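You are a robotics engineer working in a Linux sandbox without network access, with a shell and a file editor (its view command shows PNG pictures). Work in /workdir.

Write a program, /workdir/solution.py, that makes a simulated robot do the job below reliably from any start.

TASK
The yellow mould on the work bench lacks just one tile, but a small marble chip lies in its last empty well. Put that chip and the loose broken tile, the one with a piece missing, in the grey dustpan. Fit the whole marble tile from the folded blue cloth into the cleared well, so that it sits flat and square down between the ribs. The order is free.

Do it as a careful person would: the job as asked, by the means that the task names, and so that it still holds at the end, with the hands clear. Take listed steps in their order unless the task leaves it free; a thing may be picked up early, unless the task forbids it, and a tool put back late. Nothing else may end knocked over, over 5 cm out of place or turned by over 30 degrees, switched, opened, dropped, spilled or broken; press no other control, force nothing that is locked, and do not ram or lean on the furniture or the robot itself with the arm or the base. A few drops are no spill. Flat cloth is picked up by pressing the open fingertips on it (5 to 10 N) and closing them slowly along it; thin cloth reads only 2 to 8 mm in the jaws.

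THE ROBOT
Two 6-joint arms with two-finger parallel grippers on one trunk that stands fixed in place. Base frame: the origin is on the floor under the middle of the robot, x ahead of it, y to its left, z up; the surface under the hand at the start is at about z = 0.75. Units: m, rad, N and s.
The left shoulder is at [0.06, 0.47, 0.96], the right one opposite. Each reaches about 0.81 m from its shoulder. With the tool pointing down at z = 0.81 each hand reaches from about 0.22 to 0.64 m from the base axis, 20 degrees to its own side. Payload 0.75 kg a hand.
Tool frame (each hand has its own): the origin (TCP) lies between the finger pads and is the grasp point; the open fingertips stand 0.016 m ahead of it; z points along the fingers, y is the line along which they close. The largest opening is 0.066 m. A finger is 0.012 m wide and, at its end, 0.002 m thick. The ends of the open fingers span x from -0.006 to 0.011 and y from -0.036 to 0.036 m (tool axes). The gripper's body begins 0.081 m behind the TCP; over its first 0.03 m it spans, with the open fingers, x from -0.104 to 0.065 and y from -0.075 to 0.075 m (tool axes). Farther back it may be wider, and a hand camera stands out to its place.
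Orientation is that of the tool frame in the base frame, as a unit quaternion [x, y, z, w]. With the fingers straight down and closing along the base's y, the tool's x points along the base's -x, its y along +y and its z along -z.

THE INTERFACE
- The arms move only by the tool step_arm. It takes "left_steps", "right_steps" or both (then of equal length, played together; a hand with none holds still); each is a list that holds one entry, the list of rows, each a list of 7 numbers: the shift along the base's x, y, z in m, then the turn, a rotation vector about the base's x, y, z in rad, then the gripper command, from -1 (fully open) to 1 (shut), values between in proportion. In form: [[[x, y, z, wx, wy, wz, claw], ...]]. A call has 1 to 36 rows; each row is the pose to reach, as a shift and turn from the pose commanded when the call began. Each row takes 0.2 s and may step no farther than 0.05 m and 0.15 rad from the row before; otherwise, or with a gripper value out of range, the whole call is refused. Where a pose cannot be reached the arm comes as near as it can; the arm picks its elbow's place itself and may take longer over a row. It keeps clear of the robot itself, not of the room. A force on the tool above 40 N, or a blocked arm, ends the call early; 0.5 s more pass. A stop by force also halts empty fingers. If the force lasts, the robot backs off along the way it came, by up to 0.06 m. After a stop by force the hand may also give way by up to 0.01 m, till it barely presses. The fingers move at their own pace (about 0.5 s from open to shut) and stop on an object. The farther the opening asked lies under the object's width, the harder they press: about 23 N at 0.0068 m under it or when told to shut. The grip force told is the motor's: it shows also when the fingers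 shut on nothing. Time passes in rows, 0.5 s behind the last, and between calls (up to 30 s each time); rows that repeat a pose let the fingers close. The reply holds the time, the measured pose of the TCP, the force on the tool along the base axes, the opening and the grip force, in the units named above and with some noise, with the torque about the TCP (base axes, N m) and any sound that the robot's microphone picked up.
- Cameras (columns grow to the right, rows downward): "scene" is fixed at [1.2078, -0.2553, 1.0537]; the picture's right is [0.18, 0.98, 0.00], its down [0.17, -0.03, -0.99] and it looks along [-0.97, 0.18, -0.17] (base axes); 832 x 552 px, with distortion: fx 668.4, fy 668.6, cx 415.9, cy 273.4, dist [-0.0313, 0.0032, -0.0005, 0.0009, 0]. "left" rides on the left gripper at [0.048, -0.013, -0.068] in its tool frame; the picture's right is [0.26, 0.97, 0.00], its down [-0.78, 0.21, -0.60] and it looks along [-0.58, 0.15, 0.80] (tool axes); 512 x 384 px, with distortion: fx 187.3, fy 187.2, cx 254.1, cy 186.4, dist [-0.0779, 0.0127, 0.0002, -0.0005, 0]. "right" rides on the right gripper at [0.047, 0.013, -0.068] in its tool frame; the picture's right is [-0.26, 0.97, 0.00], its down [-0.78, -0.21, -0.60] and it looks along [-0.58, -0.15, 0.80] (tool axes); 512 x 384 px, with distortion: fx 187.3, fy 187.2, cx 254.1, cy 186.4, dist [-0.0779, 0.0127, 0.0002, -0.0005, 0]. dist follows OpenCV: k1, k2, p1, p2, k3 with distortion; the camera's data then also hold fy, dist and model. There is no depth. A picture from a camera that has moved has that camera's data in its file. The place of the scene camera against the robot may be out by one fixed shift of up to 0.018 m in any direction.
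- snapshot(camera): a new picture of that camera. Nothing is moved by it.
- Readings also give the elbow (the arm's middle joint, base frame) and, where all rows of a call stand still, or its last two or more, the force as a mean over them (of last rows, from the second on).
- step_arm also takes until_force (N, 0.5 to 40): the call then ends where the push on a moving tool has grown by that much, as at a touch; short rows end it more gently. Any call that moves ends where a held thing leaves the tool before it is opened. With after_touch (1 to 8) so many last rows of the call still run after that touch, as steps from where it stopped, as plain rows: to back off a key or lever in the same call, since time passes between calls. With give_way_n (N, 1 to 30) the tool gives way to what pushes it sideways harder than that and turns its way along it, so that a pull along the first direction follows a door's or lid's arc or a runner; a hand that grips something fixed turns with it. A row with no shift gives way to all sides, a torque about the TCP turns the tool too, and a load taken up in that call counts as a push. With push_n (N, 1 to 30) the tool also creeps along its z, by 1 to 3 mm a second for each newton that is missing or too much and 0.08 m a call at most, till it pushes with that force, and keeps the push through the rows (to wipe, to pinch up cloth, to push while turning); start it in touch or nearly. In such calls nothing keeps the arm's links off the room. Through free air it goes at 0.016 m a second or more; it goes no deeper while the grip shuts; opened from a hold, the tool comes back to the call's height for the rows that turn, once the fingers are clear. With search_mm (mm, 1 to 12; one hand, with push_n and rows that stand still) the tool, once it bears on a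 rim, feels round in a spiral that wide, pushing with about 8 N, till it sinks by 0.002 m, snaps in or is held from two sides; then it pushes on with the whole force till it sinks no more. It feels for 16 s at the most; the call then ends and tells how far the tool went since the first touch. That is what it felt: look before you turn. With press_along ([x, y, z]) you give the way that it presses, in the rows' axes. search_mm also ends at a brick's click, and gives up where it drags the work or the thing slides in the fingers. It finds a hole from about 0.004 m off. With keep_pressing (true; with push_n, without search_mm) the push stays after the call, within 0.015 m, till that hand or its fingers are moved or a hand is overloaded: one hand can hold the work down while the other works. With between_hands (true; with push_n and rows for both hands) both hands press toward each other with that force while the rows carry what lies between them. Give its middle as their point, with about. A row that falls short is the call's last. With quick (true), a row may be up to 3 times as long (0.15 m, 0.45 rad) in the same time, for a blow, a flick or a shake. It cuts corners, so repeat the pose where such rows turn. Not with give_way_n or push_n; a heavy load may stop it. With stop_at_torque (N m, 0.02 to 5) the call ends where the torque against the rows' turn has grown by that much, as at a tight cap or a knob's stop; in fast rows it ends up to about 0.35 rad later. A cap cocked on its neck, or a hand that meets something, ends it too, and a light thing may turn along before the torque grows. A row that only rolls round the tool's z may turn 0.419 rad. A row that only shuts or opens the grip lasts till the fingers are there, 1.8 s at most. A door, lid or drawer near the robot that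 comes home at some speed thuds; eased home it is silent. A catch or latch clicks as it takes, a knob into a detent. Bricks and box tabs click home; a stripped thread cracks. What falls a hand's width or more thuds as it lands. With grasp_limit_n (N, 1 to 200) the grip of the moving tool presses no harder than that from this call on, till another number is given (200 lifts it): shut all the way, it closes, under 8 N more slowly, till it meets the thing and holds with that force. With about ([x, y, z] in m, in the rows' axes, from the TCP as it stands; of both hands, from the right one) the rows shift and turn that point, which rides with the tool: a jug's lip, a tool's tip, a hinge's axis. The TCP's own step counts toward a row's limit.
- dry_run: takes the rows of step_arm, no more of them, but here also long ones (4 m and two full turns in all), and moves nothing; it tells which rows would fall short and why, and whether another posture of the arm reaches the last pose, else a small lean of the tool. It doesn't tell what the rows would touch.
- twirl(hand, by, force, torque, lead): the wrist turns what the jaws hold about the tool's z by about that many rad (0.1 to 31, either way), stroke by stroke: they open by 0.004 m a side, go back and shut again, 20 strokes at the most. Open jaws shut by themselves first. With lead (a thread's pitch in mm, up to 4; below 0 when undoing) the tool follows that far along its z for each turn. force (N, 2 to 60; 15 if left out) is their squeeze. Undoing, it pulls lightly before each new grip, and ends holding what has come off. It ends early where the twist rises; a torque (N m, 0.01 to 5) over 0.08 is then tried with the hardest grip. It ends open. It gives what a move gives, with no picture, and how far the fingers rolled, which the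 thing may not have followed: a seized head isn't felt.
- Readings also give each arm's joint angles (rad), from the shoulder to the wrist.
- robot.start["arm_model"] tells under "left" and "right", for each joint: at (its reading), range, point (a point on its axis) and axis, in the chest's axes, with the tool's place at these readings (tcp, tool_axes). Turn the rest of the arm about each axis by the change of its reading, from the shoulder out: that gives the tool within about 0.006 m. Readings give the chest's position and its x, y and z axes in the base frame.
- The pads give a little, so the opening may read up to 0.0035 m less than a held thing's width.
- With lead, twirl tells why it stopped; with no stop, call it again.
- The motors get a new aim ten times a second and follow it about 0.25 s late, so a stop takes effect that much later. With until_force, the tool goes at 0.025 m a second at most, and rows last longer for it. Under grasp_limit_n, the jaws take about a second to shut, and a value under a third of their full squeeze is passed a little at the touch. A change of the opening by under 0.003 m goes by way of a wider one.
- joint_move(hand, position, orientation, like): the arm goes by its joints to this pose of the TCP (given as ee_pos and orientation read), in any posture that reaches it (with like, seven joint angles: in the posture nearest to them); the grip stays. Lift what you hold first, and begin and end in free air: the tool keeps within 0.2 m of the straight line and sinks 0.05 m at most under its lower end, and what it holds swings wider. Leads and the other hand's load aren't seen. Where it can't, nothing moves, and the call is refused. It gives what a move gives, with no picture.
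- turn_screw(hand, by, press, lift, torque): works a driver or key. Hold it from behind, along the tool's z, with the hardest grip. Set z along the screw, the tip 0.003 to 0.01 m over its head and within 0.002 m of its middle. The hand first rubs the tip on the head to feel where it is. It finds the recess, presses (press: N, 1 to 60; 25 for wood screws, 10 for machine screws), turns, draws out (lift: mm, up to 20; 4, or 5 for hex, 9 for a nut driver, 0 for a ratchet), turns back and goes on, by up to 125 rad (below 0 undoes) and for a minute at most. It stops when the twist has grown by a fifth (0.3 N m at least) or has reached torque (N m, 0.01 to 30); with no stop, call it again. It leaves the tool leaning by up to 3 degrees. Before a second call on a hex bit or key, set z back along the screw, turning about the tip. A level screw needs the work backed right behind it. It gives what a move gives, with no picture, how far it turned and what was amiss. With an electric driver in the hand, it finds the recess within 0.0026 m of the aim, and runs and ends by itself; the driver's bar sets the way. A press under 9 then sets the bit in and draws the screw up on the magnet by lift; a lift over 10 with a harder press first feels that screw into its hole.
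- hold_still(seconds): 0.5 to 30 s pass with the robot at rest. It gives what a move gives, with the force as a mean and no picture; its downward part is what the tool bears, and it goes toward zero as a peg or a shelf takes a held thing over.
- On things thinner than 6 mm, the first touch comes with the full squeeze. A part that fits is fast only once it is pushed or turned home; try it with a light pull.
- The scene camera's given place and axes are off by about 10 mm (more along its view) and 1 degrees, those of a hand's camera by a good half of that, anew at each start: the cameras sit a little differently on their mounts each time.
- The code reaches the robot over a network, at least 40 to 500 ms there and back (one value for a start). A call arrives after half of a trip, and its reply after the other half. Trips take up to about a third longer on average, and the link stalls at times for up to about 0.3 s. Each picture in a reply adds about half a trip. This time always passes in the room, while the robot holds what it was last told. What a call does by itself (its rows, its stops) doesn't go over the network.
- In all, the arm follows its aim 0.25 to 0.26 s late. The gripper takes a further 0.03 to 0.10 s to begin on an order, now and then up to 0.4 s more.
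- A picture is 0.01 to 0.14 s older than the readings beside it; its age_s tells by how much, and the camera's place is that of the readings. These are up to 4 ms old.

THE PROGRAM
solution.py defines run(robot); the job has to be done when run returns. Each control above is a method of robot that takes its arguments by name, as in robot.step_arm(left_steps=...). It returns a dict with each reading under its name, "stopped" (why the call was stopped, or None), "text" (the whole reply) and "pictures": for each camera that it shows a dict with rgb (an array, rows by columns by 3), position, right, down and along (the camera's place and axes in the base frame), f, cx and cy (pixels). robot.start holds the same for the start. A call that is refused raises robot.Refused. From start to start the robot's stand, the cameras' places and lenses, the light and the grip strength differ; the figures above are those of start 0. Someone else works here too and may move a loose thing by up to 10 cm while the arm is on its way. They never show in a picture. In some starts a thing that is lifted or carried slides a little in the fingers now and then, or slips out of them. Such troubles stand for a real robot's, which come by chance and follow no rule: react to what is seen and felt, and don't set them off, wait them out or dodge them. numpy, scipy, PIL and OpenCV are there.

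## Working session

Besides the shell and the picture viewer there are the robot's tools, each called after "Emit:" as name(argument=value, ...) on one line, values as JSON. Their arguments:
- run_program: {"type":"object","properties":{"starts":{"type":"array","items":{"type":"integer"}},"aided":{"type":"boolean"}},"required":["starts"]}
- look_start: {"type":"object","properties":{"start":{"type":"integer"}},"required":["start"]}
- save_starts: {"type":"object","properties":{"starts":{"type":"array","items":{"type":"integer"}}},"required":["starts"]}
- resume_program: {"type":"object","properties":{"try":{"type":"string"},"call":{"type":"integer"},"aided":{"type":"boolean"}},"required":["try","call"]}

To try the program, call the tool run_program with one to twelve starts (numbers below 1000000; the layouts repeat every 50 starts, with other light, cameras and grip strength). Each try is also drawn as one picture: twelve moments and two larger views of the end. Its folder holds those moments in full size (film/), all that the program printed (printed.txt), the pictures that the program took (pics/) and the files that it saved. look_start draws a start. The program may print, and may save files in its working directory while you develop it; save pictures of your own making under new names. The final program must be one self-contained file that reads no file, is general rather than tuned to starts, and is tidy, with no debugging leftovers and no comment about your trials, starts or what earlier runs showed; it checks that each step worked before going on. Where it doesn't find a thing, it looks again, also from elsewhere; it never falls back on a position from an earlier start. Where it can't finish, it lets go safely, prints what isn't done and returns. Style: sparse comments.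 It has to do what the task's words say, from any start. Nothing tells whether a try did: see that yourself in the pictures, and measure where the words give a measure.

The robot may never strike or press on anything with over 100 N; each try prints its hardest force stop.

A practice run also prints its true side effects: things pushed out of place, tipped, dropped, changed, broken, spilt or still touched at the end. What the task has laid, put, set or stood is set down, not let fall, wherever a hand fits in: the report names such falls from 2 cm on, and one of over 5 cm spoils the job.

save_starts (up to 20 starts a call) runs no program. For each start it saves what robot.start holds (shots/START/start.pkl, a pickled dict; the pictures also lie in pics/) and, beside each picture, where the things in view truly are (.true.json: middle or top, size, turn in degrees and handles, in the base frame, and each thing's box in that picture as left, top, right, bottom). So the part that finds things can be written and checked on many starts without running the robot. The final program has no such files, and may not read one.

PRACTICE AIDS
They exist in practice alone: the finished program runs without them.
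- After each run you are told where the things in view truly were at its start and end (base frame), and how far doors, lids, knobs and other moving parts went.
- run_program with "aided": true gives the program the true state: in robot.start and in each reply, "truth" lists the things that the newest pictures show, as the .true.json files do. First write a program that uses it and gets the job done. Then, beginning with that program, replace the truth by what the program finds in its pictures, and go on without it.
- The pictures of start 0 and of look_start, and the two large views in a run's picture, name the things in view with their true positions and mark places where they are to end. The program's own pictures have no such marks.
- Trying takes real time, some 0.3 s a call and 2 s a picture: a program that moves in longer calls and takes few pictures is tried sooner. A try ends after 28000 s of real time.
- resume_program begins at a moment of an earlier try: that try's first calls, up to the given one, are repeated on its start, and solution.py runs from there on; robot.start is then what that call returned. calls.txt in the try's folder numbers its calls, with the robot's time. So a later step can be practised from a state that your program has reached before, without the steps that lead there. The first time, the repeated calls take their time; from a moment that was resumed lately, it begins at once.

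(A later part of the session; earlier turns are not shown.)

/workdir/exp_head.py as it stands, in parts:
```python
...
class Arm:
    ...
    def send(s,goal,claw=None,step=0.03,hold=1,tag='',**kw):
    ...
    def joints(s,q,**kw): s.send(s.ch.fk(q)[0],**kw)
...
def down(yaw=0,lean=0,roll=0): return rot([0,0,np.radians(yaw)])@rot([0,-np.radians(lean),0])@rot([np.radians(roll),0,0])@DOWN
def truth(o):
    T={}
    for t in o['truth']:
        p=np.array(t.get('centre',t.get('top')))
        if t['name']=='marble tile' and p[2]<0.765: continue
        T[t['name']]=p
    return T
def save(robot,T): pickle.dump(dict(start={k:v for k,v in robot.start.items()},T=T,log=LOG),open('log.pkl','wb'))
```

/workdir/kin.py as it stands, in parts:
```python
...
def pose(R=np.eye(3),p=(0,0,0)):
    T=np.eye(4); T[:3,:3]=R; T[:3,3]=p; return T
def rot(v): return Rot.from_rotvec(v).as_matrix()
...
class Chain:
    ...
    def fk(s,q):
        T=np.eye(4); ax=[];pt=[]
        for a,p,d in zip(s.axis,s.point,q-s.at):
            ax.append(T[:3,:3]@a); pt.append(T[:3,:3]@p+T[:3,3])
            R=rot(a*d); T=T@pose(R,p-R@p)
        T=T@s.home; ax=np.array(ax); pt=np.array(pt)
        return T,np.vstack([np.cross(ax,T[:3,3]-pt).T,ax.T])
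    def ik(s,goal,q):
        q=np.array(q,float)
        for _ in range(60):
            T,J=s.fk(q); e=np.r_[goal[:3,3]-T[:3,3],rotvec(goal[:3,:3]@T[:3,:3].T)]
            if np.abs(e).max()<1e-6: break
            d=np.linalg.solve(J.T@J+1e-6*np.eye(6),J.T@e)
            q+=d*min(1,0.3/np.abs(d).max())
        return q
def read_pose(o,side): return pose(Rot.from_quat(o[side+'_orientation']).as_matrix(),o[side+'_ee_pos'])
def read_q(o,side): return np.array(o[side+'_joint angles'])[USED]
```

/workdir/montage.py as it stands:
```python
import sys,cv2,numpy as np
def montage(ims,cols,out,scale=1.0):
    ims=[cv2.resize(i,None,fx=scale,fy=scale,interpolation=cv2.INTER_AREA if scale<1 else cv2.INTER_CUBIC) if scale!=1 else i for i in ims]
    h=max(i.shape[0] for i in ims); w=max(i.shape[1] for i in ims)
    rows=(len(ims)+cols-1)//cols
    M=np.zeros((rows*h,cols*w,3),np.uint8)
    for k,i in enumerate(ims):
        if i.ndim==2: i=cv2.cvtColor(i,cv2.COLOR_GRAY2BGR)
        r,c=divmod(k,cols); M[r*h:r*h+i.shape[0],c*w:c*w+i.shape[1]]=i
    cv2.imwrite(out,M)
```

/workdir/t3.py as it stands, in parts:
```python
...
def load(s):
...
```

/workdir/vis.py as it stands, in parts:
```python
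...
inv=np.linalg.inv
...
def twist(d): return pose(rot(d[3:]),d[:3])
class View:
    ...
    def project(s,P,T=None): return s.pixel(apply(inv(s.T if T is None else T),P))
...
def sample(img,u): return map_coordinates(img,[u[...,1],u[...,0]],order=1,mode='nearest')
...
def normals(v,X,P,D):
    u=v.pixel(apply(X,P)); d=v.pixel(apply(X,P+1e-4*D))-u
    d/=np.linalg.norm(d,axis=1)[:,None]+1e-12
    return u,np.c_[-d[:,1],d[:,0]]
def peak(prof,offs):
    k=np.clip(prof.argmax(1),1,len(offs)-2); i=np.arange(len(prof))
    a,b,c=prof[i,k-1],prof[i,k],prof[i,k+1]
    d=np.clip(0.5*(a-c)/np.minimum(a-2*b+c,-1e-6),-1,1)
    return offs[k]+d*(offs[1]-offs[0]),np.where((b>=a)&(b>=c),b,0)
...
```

```bash
cd /workdir; cat > t5.py <<'E'
import pickle,sys
from vis import *
from montage import montage
from scipy.optimize import least_squares
np.set_printoptions(precision=2,suppress=True,linewidth=220,sign=' ',floatmode='fixed')
sets=[];NOM={}
for s in '0123':
  D=pickle.load(open(f'tmp/fit{s}.pkl','rb'))
  for side in ('right','left'):
    E=[e for e in D['log'] if e['side']==side and 'pic' in e]
    Ms=[inv(read_pose(e['o'],side))@e['told'] for e in E]
    NOM.setdefault(side,[]).extend(Ms)
    op=[e for e in E if e['o'][side+'_gripper_width']>.065 and e['tag']!='stair']
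    p=dict(op[0]['pic']); p['rgb']=np.mean([e['pic']['rgb'] for e in op],0)
    views=[(View(p),np.mean([e['o'][side+'_gripper_width'] for e in op]))]+[(View(e['pic']),e['o'][side+'_gripper_width']) for e in E if e['o'][side+'_gripper_width']<.06]
    sets.append((s,side,views))
for k,Ms in NOM.items():
    NOM[k]=pose(Rot.from_matrix([m[:3,:3] for m in Ms]).mean().as_matrix(),np.mean([m[:3,3] for m in Ms],0))
pickle.dump((sets,NOM),open('tmp/fing.pkl','wb'))
v=sets[0][2][0][0]; v.T=NOM['right']@pose()
v.T=twist(np.r_[-.0031,-.002,.0002,np.radians([.2,-.6,0])])@NOM['right']
def tri(a,b):
    f=lambda x:np.r_[v.project(np.array([x[0],-x[1],x[2]]))-a,v.project(x)-b]
    r=least_squares(f,[0,.033,.016]); return r.x*1000,r.fun
print(tri((190.7,161),(323.7,128.2)),tri((198.7,176),(323.7,146.9)))
montage([x[2][0][0].rgb.astype(np.uint8)[90:290,130:400,::-1] for x in sets],4,'tmp/z.png',1.4)
E
python3 t5.py
```

```text
(array([  5.39,  35.75,  21.53]), array([-0.04, -0.16,  0.03,  0.14])) (array([-3.90, 34.77, 19.75]), array([-0.04, -0.18,  0.04,  0.16]))
```

View /workdir/tmp/z.png

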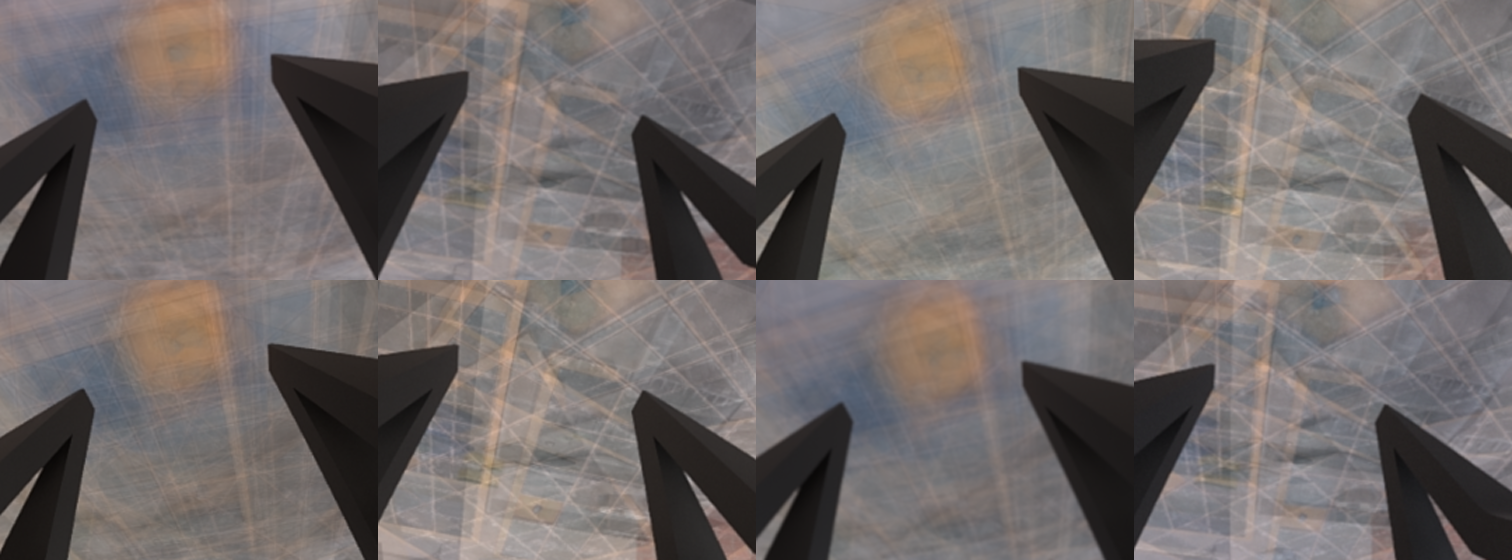

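```bash
cd /workdir; cat > t6.py <<'E'
import pickle,sys
from vis import *
from montage import montage
from scipy.optimize import least_squares
np.set_printoptions(precision=2,suppress=True,linewidth=220,sign=' ',floatmode='fixed')
sets,NOM=pickle.load(open('tmp/fing.pkl','rb'))
# vertices for the +y finger, y from the pad plane: outer back, A, B, inner back
v=sets[0][2][0][0]; v.T=twist(np.r_[-.0031,-.002,-.004,np.radians([.2,-.6,0])])@NOM['right']
def back(a,b,z):
    f=lambda x:np.r_[cross(v.project(np.array([x[0],-x[1],z])),*a),cross(v.project(np.array([x[0],x[1],z])),*b)]
    return np.r_[least_squares(f,[0,.033]).x,z]
def cross(u,p,q):
    d=np.subtract(q,p); d=d/np.linalg.norm(d); return (u-p)@[-d[1],d[0]]
O=back(((190.7,161),(160,180)),((323.7,128.2),(380,135)),-.005); I=back(((198.7,176),(189.2,229)),((323.7,146.9),(365.3,229)),-.02)
V=np.array([O,[.0054,.0342,.016],[-.004,.033,.016],I])-[0,.033,0]
print(V*1000)
def pts(V,w):
    P=[];D=[];N=[]
    for s in (1,-1):
        W=(V+[0,w/2,0])*[1,s,1]
        for k,t in ((0,np.linspace(0,.88,12)),(1,np.linspace(.2,.8,7)),(2,np.linspace(.08,1,16))):
            d=W[k+1]-W[k]; P.append(W[k]+t[:,None]*d); D.append(np.tile(d/np.linalg.norm(d),(len(t),1))); N+= [s]*len(t)
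    return np.vstack(P),np.vstack(D),np.array(N)
def edges(v,X,V,w,R):
    P,D,N=pts(V,w); u,n=normals(v,X,P,D); n=n*N[:,None]
    offs=np.arange(-R,R+.01,.25)
    g=v.rgb.mean(2); 
    prof=gaussian_filter1d(sample(g,u[:,None]+offs[None,:,None]*n[:,None]),3,axis=1,order=1)*4
    off,st=peak(prof*SG,offs)
    return u+off[:,None]*n,n,st
SG=1
P,D,N=pts(V,.066); u,n=normals(v,inv(v.T),P,D); n=n*N[:,None]; g=v.rgb.mean(2); SG=np.sign((sample(g,u+5*n)-sample(g,u-5*n)).mean()); print('sign',SG)
C=[]
for s,side,views in sets:
    v,w=views[0]; P,D,N=pts(V,w); best=None
    g=cv2.GaussianBlur(np.log(v.rgb.mean(2)+20),(0,0),1.5)
    for z in np.arange(-.016,.0161,.004):
      for x in np.arange(-.02,.0201,.0015):
        for y in np.arange(-.012,.0121,.0015):
            X=inv(pose(p=[x,y,z])@NOM[side]); u,n=normals(v,X,P[::2],D[::2]); n=n*N[::2,None]
            sc=SG*(sample(g,u+3*n)-sample(g,u-3*n)).mean()
            if best is None or sc>best[0]: best=(sc,x,y,z)
    C.append(np.r_[best[1:],0,0,0])
C=np.array(C); print(C[:,:3]*1000)
cam=lambda c,side: pose(rot(c[3:])@NOM[side][:3,:3],NOM[side][:3,3]+c[:3])
def unpack(x):
    W=V.copy(); W[0,:2]=x[:2]; W[1,:2]=x[2:4]; W[1,2]=.016+x[8]; W[2,:2]=x[4:6]; W[2,2]=.016-x[8]; W[3,:2]=x[6:8]
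    return W,x[9:].reshape(-1,6)
x=np.r_[V[0,:2],V[1,:2],V[2,:2],V[3,:2],0,C.ravel()]
for R in (8,5,3,3,2):
    W,C=unpack(x)
    obs=[[edges(v,inv(cam(c,side)),W,w,R) for v,w in (views if R<8 else views[:1])] for c,(s,side,views) in zip(C,sets)]
    def res(x):
        W,C=unpack(x); r=[]
        for c,(s,side,views),ob in zip(C,sets,obs):
            for (v,w),(tg,n,st) in zip(views,ob):
                r.append(((v.project(pts(W,w)[0],cam(c,side))-tg)*n).sum(1)*(st>4))
        return np.r_[np.concatenate(r),(C/[.006,.006,.006,.008,.008,.008]).ravel()*.3,(x[:9]-x0[:9])*30]
    x0=x.copy(); f=least_squares(res,x,loss='soft_l1',f_scale=.3,x_scale=1e-3); x=f.x
    print(R,np.median(abs(f.fun)),np.percentile(abs(f.fun),90))
W,C=unpack(x); print(W*1000)
for c,(s,side,_) in zip(C,sets): print(s,side,c[:3]*1000,np.degrees(c[3:]))
print(NOM['left'].round(5).tolist(),NOM['right'].round(5).tolist())
E
time python3 t6.py
```

```text
[[  7.97  16.64  -5.00]
 [  5.40   1.20  16.00]
 [ -4.00   0.00  16.00]
 [-14.76   3.56 -20.00]]
sign 1.0
[[ -5.00  -3.00   0.00]
 [  1.00  -1.50  -4.00]
 [ -2.00   1.50   0.00]
 [-12.50  -0.00   4.00]
 [ -2.00  -1.50   0.00]
 [ -2.00   1.50   0.00]
 [  2.50  -0.00   4.00]
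 [  7.00   1.50  -4.00]]
8 0.06666529001780797 0.16566621209123594
5 0.10034598874181626 0.2639604513450922
3 0.09847268644852725 0.25904519363158135
3 0.09585091651982287 0.25936770542208193
2 0.09258370747090458 0.2467418028034195
[[ 11.76  11.00  -5.00]
 [  8.15   0.22  16.47]
 [ -1.81  -0.11  15.53]
 [-15.16   3.57 -20.00]]
0 right [-3.35 -2.38  0.67] [ 0.30 -0.06 -0.20]
0 left [ 2.44 -1.52 -1.84] [ 0.26 -0.12 -0.45]
1 right [-1.38  0.89  2.40] [-0.25  0.68  0.15]
1 left [-11.71  -0.48   7.21] [-0.06  0.15 -0.33]
2 right [-0.66 -0.76  2.42] [ 0.19 -0.26 -0.06]
2 left [-0.25  1.73  1.84] [ 0.46 -0.53 -0.01]
3 right [ 4.29  0.85  3.52] [ 0.48  0.10 -0.18]
3 left [ 7.81  1.79 -2.28] [ 0.23  0.19 -0.10]
[[0.25525, -0.77645, -0.57617, 0.04782], [0.96687, 0.2044, 0.15288, -0.0126], [-0.00093, -0.59611, 0.8029, -0.06776], [0.0, 0.0, 0.0, 1.0]] [[-0.25641, -0.77561, -0.57679, 0.04756], [0.96657, -0.20645, -0.15208, 0.01251], [-0.00112, -0.5965, 0.80261, -0.06865], [0.0, 0.0, 0.0, 1.0]]
real	0m15.881s
user	0m19.440s
sys	0m0.124s
```

```bash
cd /workdir; cat > t7.py <<'E'
import pickle,sys
from vis import *
np.set_printoptions(precision=1,suppress=True,linewidth=220,sign=' ',floatmode='fixed')
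for s in '0123':
    D=pickle.load(open(f'runs/004_start{s}/log.pkl','rb'))
    ch=Chain(D['start'],'right')
    E=[e for e in D['log'] if e['tag']=='stair']
    dq=np.array([read_q(e['o'],'right')-e['qc'] for e in E]); qc=np.array([e['qc'] for e in E])
    tau=np.array([ch.fk(read_q(e['o'],'right'))[1].T@np.r_[e['o']['right_force'],e['o']['right_torque']] for e in E])
    fit=np.array([np.polyfit(dq[:,j],tau[:,j],1) for j in range(6)])
    print(s,'kp',fit[:,0],'zero at mrad',-fit[:,1]/fit[:,0]*1000,'corr',np.array([np.corrcoef(dq[:,j],tau[:,j])[0,1] for j in range(6)])*10)
    a=dq[23:31]*1000; b=dq[43:51]*1000
    print('   half width',abs(a.mean(0)-b.mean(0))/2,'centre',(a.mean(0)+b.mean(0))/2,'scatter',np.sqrt((a.var(0)+b.var(0))/2),'tau half',abs(tau[23:31].mean(0)-tau[43:51].mean(0))/2*10,'/10')
    print('   start quat',D['start']['right_orientation'],'start F',D['start']['right_force'], 'J z',ch.fk(qc[0])[1][2]*1000)
E
python3 t7.py
```

```text
0 kp [ 126.4  121.1  351.6   41.4   54.5    5.8] zero at mrad [  1.3  -6.3  26.0  -3.6 -14.0   3.8] corr [ 6.5  8.1  5.8  7.1  1.0  4.3]
   half width [  2.0  23.8   3.0   3.6   0.7   2.7] centre [  1.3   0.1  28.7  -4.3 -16.2   3.2] scatter [ 1.0  1.6  2.4  2.1  1.6  1.1] tau half [  3.3  30.0  13.5   1.8   3.0   0.5] /10
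   start quat [0.0, 1.0, -0.003, -0.004] start F [-0.8, 0.1, 0.4] J z [   0.0 -534.1 -282.4    0.1    0.1    0.0]
1 kp [  52.3  119.5  128.9   36.7   17.7    6.4] zero at mrad [  3.1 -10.8  33.6  -2.5  -1.1   3.7] corr [ 3.4  8.1  2.8  6.6  0.4  4.9]
   half width [  2.6  22.1   2.4   2.9   0.9   2.3] centre [  1.4  -5.9  36.1  -3.9 -19.0   1.7] scatter [ 1.0  2.2  3.9  1.9  3.1  2.9] tau half [  1.1  25.9   7.3   1.3   6.9   0.3] /10
   start quat [0.0, 1.0, -0.005, -0.003] start F [0.7, 0.5, 0.3] J z [   0.0 -556.8 -290.0    0.1    0.1    0.0]
2 kp [103.2 129.8 348.2  40.8 -20.4   6.5] zero at mrad [  1.0  -7.6  27.2  -2.7 -17.4   5.8] corr [ 6.2  8.1  6.1  5.9 -0.3  4.5]
   half width [  2.0  23.3   4.9   2.6   0.1   1.7] centre [  0.2   1.1  25.5  -3.5 -12.9   1.3] scatter [ 0.8  1.7  2.3  1.6  1.7  2.5] tau half [  3.2  39.2  30.5   2.3   5.5   0.5] /10
   start quat [0.0, 1.0, -0.006, -0.003] start F [0.3, 0.4, -0.5] J z [   0.0 -512.9 -275.0    0.1    0.1    0.0]
3 kp [  87.6  113.3  120.8   34.9  136.6    5.8] zero at mrad [  0.8  -2.2  34.6  -3.0 -14.3   1.9] corr [ 5.1  6.5  1.6  6.3  2.4  4.1]
   half width [  2.1  24.2   1.6   3.6   3.8   1.8] centre [  1.6   1.5  32.7  -3.9 -18.5   1.7] scatter [ 1.1  2.8  4.5  2.1  4.0  2.7] tau half [  3.4  31.0  15.5   2.1   1.5   0.4] /10
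   start quat [-0.001, 1.0, -0.005, -0.005] start F [0.4, -0.4, 0.3] J z [   0.0 -571.5 -294.5    0.1    0.1    0.0]
```

```bash
cd /workdir; cat > exp3.py <<'E'
def run(robot):
    T=truth(robot.start); rng=np.random.default_rng(1)
    for side,sg in (('right',-1),('left',1)):
        A=Arm(robot,side)
        G=pose(down(),[0.36,0.25*sg,0.98])
        o=robot.joint_move(hand=side,position=G[:3,3].tolist(),orientation=Rot.from_matrix(G[:3,:3]).as_quat().tolist())
        print(o['text'][:200],o[side+'_ee_pos'],o[side+'_orientation'],o[side+'_force'])
        A.C=G; A.qc=A.ch.ik(G,A.qc)
        for k in range(24):
            az=-sg*rng.uniform(0,1.0); r=rng.uniform(.28,.56)
            p=[.06+r*np.cos(az),.47*sg+r*np.sin(az),rng.uniform(.88,.95)]
            A.send(pose(down(np.degrees(az)+rng.uniform(-50,50),rng.uniform(0,25)*(k%2)),p),tag='far',step=.04)
            for m in (1,-1):
                s=rng.choice([-1,1],6) if m==1 else s
                A.joints(A.qc+m*s*[.02,.07,.04,.03,.03,.03],tag='near',step=.015)
        A.send(pose(down(),[0.3,0.4*sg,0.98]))
    print(robot.dry_run(left_steps=[[[0.3,-0.5,-0.2,0,0,0,-1]]]))
    save(robot,T)
E
cat kin.py exp_head.py exp3.py > solution.py
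```

```text
(no output)
```

Emit:
run_program(starts=[0,1], aided=true)

```text
start 0: the program ran to its end; ended at 253 s after 149 calls; force stops 0; side effects: none; picture: runs/005_start0/film.png
truly, at the start (base frame, m): broken tile middle [0.395, 0.125, 0.753], turned -90.0 degrees; dustpan top [0.52, 0.23, 0.755], turned 0.0 degrees; marble chip middle [0.427, -0.082, 0.755], turned -90.0 degrees; marble tile middle [0.45, -0.46, 0.773], turned -90.0 degrees; first row third well top [0.427, -0.082, 0.753], turned 90.0 degrees; marble tile middle [0.427, -0.184, 0.756], turned -90.0 degrees; marble tile middle [0.478, -0.184, 0.756], turned -90.0 degrees; marble tile middle [0.427, -0.133, 0.756], turned -90.0 degrees; marble tile middle [0.478, -0.133, 0.756], turned 180.0 degrees; marble tile middle [0.53, -0.184, 0.756], turned 180.0 degrees; marble tile middle [0.529, -0.133, 0.756], turned -90.0 degrees; marble tile middle [0.478, -0.082, 0.756], turned -90.0 degrees; marble tile middle [0.58, -0.184, 0.756], turned 180.0 degrees; marble tile middle [0.427, -0.031, 0.756], turned -90.0 degrees; marble tile middle [0.529, -0.082, 0.756], turned -90.0 degrees; marble tile middle [0.581, -0.133, 0.756], turned 90.0 degrees
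truly, at the end (base frame, m): broken tile middle [0.395, 0.125, 0.753], turned -90.0 degrees; dustpan top [0.52, 0.23, 0.755], turned 0.0 degrees; marble chip middle [0.427, -0.082, 0.755], turned -90.0 degrees; marble tile middle [0.45, -0.46, 0.773], turned -90.0 degrees; first row third well top [0.427, -0.082, 0.753], turned 90.0 degrees; folded cleaning cloth middle [0.45, -0.49, 0.76], turned -90.0 degrees; marble tile middle [0.427, -0.184, 0.756], turned -90.0 degrees; dustpan middle [0.482, 0.23, 0.782], turned 0.0 degrees; marble tile middle [0.478, -0.184, 0.756], turned -90.0 degrees; marble tile middle [0.427, -0.133, 0.756], turned -90.0 degrees; marble tile middle [0.53, -0.184, 0.756], turned 180.0 degrees; marble tile middle [0.478, -0.133, 0.756], turned 180.0 degrees; kitchen scale tare button middle [0.634, -0.355, 0.769], slid to -0.0 (shut 0.0, open 0.002); marble tile middle [0.427, 0.071, 0.756], turned 180.0 degrees; marble tile middle [0.529, -0.133, 0.756], turned -90.0 degrees; marble tile middle [0.58, -0.184, 0.756], turned 180.0 degrees
truly, parts that move: kitchen scale tare button slides from 0 (shut) to 2 (open) mm: -0 at the start, -0 to -0 on the way, -0 at the end
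from here)', 'left hand would fall short': 'row 1 (row 1: joint 2 at its end (1 is at the shoulder); short by 0.202 m and 0.0 rad; no clear posture reaches the last pose from here)', 'truth': [{'name': 'broken tile', 'centre': [0.395, 0.125, 0.753], 'size': [0.048, 0.048, 0.006], 'yaw': -90.0, 'tilt': 0, 'foot_top_z': [0.75, 0.756]}, {'name': 'dustpan', 'top': [0.52, 0.23, 0.755], 'size': [0.143, 0.202], 'yaw': 0.0}, {'name': 'marble chip', 'centre': [0.427, -0.082, 0.755], 'size': [0.016, 0.01, 0.005], 'yaw': -90.0, 'tilt': 0, 'foot_top_z': [0.753, 0.758]}, {'name': 'marble tile', 'centre': [0.45, -0.46, 0.773], 'size': [0.048, 0.048, 0.006], 'yaw': -90.0, 'tilt': 0, 'foot_top_z': [0.77, 0.776]}, {'name': 'first row third well', 'top': [0.427, -0.082, 0.753], 'size': [0.049, 0.049], 'yaw': 90.0}, {'name': 'folded cleaning cloth', 'centre': [0.45, -0.49, 0.76], 'size': [0.161, 0.168, 0.02], 'yaw': -90.0, 'tilt': 0, 'foot_top_z': [0.749, 0.771]}, {'name': 'marble tile', 'centre': [0.427, -0.184, 0.756], 'size': [0.048, 0.048, 0.006], 'yaw': -90.0, 'tilt': 0, 'foot_top_z': [0.753, 0.759]}, {'name': 'dustpan', 'centre': [0.482, 0.23, 0.782], 'size': [0.343, 0.245, 0.064], 'yaw': 0.0, 'tilt': 0, 'foot_top_z': [0.75, 0.814], 'handles': [[0.364, 0.23, 0.799]]}, {'name': 'marble tile', 'centre': [0.478, -0.184, 0.756], 'size': [0.048, 0.048, 0.006], 'yaw': -90.0, 'tilt': 0, 'foot_top_z': [0.753, 0.759]}, {'name': 'marble tile', 'centre': [0.427, -0.133, 0.756], 'size': [0.048, 0.048, 0.006], 'yaw': -90.0, 'tilt': 0, 'foot_top_z': [0.753, 0.759]}, {'name': 'marble tile', 'centre': [0.53, -0.184, 0.756], 'size': [0.048, 0.048, 0.006], 'yaw': 180.0, 'tilt': 0, 'foot_top_z': [0.753, 0.759]}, {'name': 'marble tile', 'centre': [0.478, -0.133, 0.756], 'size': [0.048, 0.048, 0.006], 'yaw':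 180.0, 'tilt': 0, 'foot_top_z': [0.753, 0.759]}, {'name': 'kitchen scale tare button', 'centre': [0.634, -0.355, 0.769], 'handles': [[0.634, -0.355, 0.771]], 'moves': 'slides', 'axis': [0.0, 0.0, -1.0], 'now': -0.0, 'shut_open': [0.0, 0.002]}, {'name': 'marble tile', 'centre': [0.427, 0.071, 0.756], 'size': [0.048, 0.048, 0.006], 'yaw': 180.0, 'tilt': 0, 'foot_top_z': [0.753, 0.759]}, {'name': 'marble tile', 'centre': [0.529, -0.133, 0.756], 'size': [0.048, 0.048, 0.006], 'yaw': -90.0, 'tilt': 0, 'foot_top_z': [0.753, 0.759]}, {'name': 'marble tile', 'centre': [0.58, -0.184, 0.756], 'size': [0.048, 0.048, 0.006], 'yaw': 180.0, 'tilt': 0, 'foot_top_z': [0.753, 0.759]}], 'pictures': {}}

start 1: the program ran to its end; ended at 264 s after 149 calls; force stops 0; side effects: none; picture: runs/005_start1/film.png
truly, at the start (base frame, m): broken tile middle [0.295, 0.225, 0.753], turned -90.0 degrees; dustpan top [0.42, 0.33, 0.755], turned 0.0 degrees; marble chip middle [0.328, 0.018, 0.755], turned -90.0 degrees; marble tile middle [0.35, -0.36, 0.773], turned -90.0 degrees; first row third well top [0.328, 0.018, 0.753], turned 90.0 degrees; dustpan middle [0.382, 0.33, 0.782], turned 0.0 degrees; marble tile middle [0.378, 0.171, 0.756], turned 90.0 degrees; marble tile middle [0.43, 0.171, 0.756], turned 0.0 degrees; marble tile middle [0.327, 0.171, 0.756], turned 180.0 degrees; marble tile middle [0.327, -0.084, 0.756], turned -90.0 degrees; marble tile middle [0.48, 0.171, 0.756], turned 180.0 degrees; marble tile middle [0.378, -0.084, 0.756], turned -90.0 degrees; marble tile middle [0.327, -0.033, 0.756], turned -90.0 degrees; marble tile middle [0.379, -0.033, 0.756], turned 180.0 degrees; marble tile middle [0.43, -0.084, 0.756], turned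 180.0 degrees; marble tile middle [0.379, 0.12, 0.756], turned 90.0 degrees
truly, at the end (base frame, m): broken tile middle [0.295, 0.225, 0.753], turned -90.0 degrees; dustpan top [0.42, 0.33, 0.755], turned 0.0 degrees; marble chip middle [0.328, 0.018, 0.755], turned -90.0 degrees; marble tile middle [0.35, -0.36, 0.773], turned -90.0 degrees; first row third well top [0.328, 0.018, 0.753], turned 90.0 degrees; folded cleaning cloth middle [0.35, -0.39, 0.76], turned -90.0 degrees; dustpan middle [0.382, 0.33, 0.782], turned 0.0 degrees; marble tile middle [0.327, 0.171, 0.756], turned 180.0 degrees; marble tile middle [0.378, 0.171, 0.756], turned 90.0 degrees; marble tile middle [0.43, 0.171, 0.756], turned 0.0 degrees; kitchen scale tare button middle [0.534, -0.255, 0.769], slid to -0.0 (shut 0.0, open 0.002); marble tile middle [0.327, 0.12, 0.756], turned 90.0 degrees; marble tile middle [0.48, 0.171, 0.756], turned 180.0 degrees; marble tile middle [0.379, 0.12, 0.756], turned 90.0 degrees; mosaic sample board middle [0.595, -0.405, 0.756], turned -90.0 degrees; marble tile middle [0.43, 0.12, 0.756], turned 180.0 degrees
truly, parts that move: kitchen scale tare button slides from 0 (shut) to 2 (open) mm: -0 at the start, -0 to -0 on the way, -0 at the end
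e last pose from here)', 'left hand would fall short': 'row 1 (row 1: joint 2 at its end (1 is at the shoulder); short by 0.202 m and 0.0 rad; no clear posture reaches the last pose from here)', 'truth': [{'name': 'broken tile', 'centre': [0.295, 0.225, 0.753], 'size': [0.048, 0.048, 0.006], 'yaw': -90.0, 'tilt': 0, 'foot_top_z': [0.75, 0.756]}, {'name': 'dustpan', 'top': [0.42, 0.33, 0.755], 'size': [0.143, 0.202], 'yaw': 0.0}, {'name': 'marble chip', 'centre': [0.328, 0.018, 0.755], 'size': [0.016, 0.01, 0.005], 'yaw': -90.0, 'tilt': 0, 'foot_top_z': [0.753, 0.758]}, {'name': 'marble tile', 'centre': [0.35, -0.36, 0.773], 'size': [0.048, 0.048, 0.006], 'yaw': -90.0, 'tilt': 0, 'foot_top_z': [0.77, 0.776]}, {'name': 'first row third well', 'top': [0.328, 0.018, 0.753], 'size': [0.049, 0.049], 'yaw': 90.0}, {'name': 'folded cleaning cloth', 'centre': [0.35, -0.39, 0.76], 'size': [0.161, 0.168, 0.02], 'yaw': -90.0, 'tilt': 0, 'foot_top_z': [0.749, 0.771]}, {'name': 'dustpan', 'centre': [0.382, 0.33, 0.782], 'size': [0.343, 0.245, 0.064], 'yaw': 0.0, 'tilt': 0, 'foot_top_z': [0.75, 0.814], 'handles': [[0.264, 0.33, 0.799]]}, {'name': 'marble tile', 'centre': [0.327, 0.171, 0.756], 'size': [0.048, 0.048, 0.006], 'yaw': 180.0, 'tilt': 0, 'foot_top_z': [0.753, 0.759]}, {'name': 'marble tile', 'centre': [0.378, 0.171, 0.756], 'size': [0.048, 0.048, 0.006], 'yaw': 90.0, 'tilt': 0, 'foot_top_z': [0.753, 0.759]}, {'name': 'marble tile', 'centre': [0.43, 0.171, 0.756], 'size': [0.048, 0.048, 0.006], 'yaw': 0.0, 'tilt': 0, 'foot_top_z': [0.753, 0.759]}, {'name': 'kitchen scale tare button', 'centre': [0.534, -0.255, 0.769], 'handles': [[0.534, -0.255, 0.771]], 'moves': 'slides', 'axis': [0.0, 0.0, -1.0], 'now': -0.0, 'shut_open': [0.0, 0.002]}, {'name': 'marble tile', 'centre': [0.327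, 0.12, 0.756], 'size': [0.048, 0.048, 0.006], 'yaw': 90.0, 'tilt': 0, 'foot_top_z': [0.753, 0.759]}, {'name': 'marble tile', 'centre': [0.48, 0.171, 0.756], 'size': [0.048, 0.048, 0.006], 'yaw': 180.0, 'tilt': 0, 'foot_top_z': [0.753, 0.759]}, {'name': 'marble tile', 'centre': [0.379, 0.12, 0.756], 'size': [0.048, 0.048, 0.006], 'yaw': 90.0, 'tilt': 0, 'foot_top_z': [0.753, 0.759]}, {'name': 'mosaic sample board', 'centre': [0.595, -0.405, 0.756], 'size': [0.16, 0.16, 0.012], 'yaw': -90.0, 'tilt': 0, 'foot_top_z': [0.75, 0.762]}, {'name': 'marble tile', 'centre': [0.43, 0.12, 0.756], 'size': [0.048, 0.048, 0.006], 'yaw': 180.0, 'tilt': 0, 'foot_top_z': [0.753, 0.759]}], 'pictures': {}}
```

```bash
cd /workdir; cut -c1-900 runs/005_start0/printed.txt; cat > t8.py <<'E'
import pickle,sys
from vis import *
np.set_printoptions(precision=1,suppress=True,linewidth=220,sign=' ',floatmode='fixed')
for s in '01':
  D=pickle.load(open(f'runs/005_start{s}/log.pkl','rb'))
  for side in ('right','left'):
    ch=Chain(D['start'],side)
    E=[e for e in D['log'] if e['side']==side]
    q=np.array([read_q(e['o'],side) for e in E]); qc=np.array([e['qc'] for e in E]); near=np.array([e['tag']=='near' for e in E])[1:]
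    sg=np.sign(np.diff(qc,axis=0)); dq=(q-qc)[1:]*1000; q=q[1:]
    Jz=[];Jw=[]
    for x in q:
        T,J=ch.fk(x); Jz.append(J[2]); Jw.append((J[:3]+np.cross(J[3:].T,-.2*T[:3,2]).T)[2])
    Jz=np.array(Jz);Jw=np.array(Jw)
    for j in range(6):
        A=np.c_[np.ones(len(q)),sg[:,j]]
        if j in (1,2): A=np.c_[A,Jw[:,j],Jz[:,j]-Jw[:,j],sg[:,j]*abs(Jw[:,j])]
        if j in (3,4): A=np.c_[A,Jz[:,j]]
        c=np.linalg.lstsq(A[near],dq[near,j],rcond=None)[0]
        print(s,side,j,c,'res near',(dq[:,j]-A@c)[near].std().round(1),'far',(dq[:,j]-A@c)[~near].std().round(1))
E
python3 t8.py
```

```text
time: 1.2
left_ee_pos: [0.273, 0.0984, 1.0711]
left_orientation: [0.0, 1.0, 0.005, -0.002]
left_force: [4.7, -8.4, 6.3]
left_torque: [0.33, 0.26, -0.02]
left_gripper_width: 0.0659
left_finger_force: 0 [0.3604, -0.2486, 0.9678] [0.0, 1.0, -0.01, -0.014] [13.5, 10.2, 1.2]
time: 128.1
left_ee_pos: [0.3595, 0.2486, 0.9675]
left_orientation: [0.0, 1.0, 0.011, -0.013]
left_force: [13.4, -9.7, 1.6]
left_torque: [0.16, 0.36, 0.03]
left_gripper_width: 0.0659
left_finger_force [0.3595, 0.2486, 0.9675] [0.0, 1.0, 0.011, -0.013] [13.4, -9.7, 1.6]
{'stopped': None, 'text': 'left hand would fall short: row 1 (row 1: joint 2 at its end (1 is at the shoulder); short by 0.202 m and 0.0 rad; no clear posture reaches the last pose from here)', 'left hand would fall short': 'row 1 (row 1: joint 2 at its end (1 is at the shoulder); short by 0.202 m and 0.0 rad; no clear posture reaches the last pose from here)', 'truth': [{'name': 'broken tile', 'centre': [0.395, 0.125, 0.753], 'size': [0.048, 0.048, 0.006], 'yaw': -90.0, 'tilt': 0, 'foot_top_z': [0.75, 0.756]}, {'name': 'dustpan', 'top': [0.52, 0.23, 0.755], 'size': [0.143, 0.202], 'yaw': 0.0}, {'name': 'marble chip', 'centre': [0.427, -0.082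, 0.755], 'size': [0.016, 0.01, 0.005], 'yaw': -90.0, 'tilt': 0, 'foot_top_z': [0.753, 0.758]}, {'name': 'marble tile', 'centre': [0.45, -0.46, 0.773], 'size': [0.048, 0.048, 0.006], 'yaw': -90.0, 'tilt': 0, 'foot_top_z': [0.77, 0.776]}, {'name': 'fi
0 right 0 [-0.1 -2.8] res near 2.0 far 1.8
0 right 1 [ -4.4  -6.6 -58.8 -45.7 -30.0] res near 2.0 far 8.9
0 right 2 [ 19.1 -14.2  42.2  21.7  21.0] res near 3.1 far 5.3
0 right 3 [ 0.5 -3.1 31.0] res near 2.8 far 3.5
0 right 4 [ -0.1  -4.1 -25.1] res near 2.5 far 3.4
0 right 5 [-0.1 -3.5] res near 4.0 far 4.0
0 left 0 [ 0.4 -2.6] res near 1.8 far 1.7
0 left 1 [ -4.2  -8.5 -61.6 -31.7 -24.5] res near 2.0 far 9.2
0 left 2 [  2.4 -13.2 -13.4   5.9  21.6] res near 3.3 far 5.9
0 left 3 [ -0.9  -2.7 -38.1] res near 2.7 far 3.0
0 left 4 [-0.1 -4.7  0.5] res near 3.2 far 3.5
0 left 5 [ 0.9 -3.5] res near 3.8 far 3.5
1 right 0 [-0.3 -3.0] res near 2.0 far 2.5
1 right 1 [ -2.3  -3.6 -55.4 -19.3 -32.4] res near 3.1 far 10.2
1 right 2 [ 24.8 -20.8  67.4   2.8  55.7] res near 4.7 far 7.6
1 right 3 [ -0.7  -2.5 -32.9] res near 2.4 far 3.5
1 right 4 [  0.5  -3.6 -23.5] res near 4.0 far 4.8
1 right 5 [-0.5 -3.3] res near 3.0 far 4.9
1 left 0 [-0.0 -2.0] res near 2.2 far 3.4
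1 left 1 [  0.2  -8.0 -52.1 -33.0 -27.8] res near 2.0 far 11.3
1 left 2 [ -1.4  -7.9 -26.7   6.1   5.7] res near 3.1 far 7.9
1 left 3 [-0.1 -2.7 32.2] res near 2.7 far 3.6
1 left 4 [ 0.2 -3.1  7.7] res near 3.5 far 5.8
1 left 5 [ 0.4 -2.7] res near 3.9 far 5.1
```

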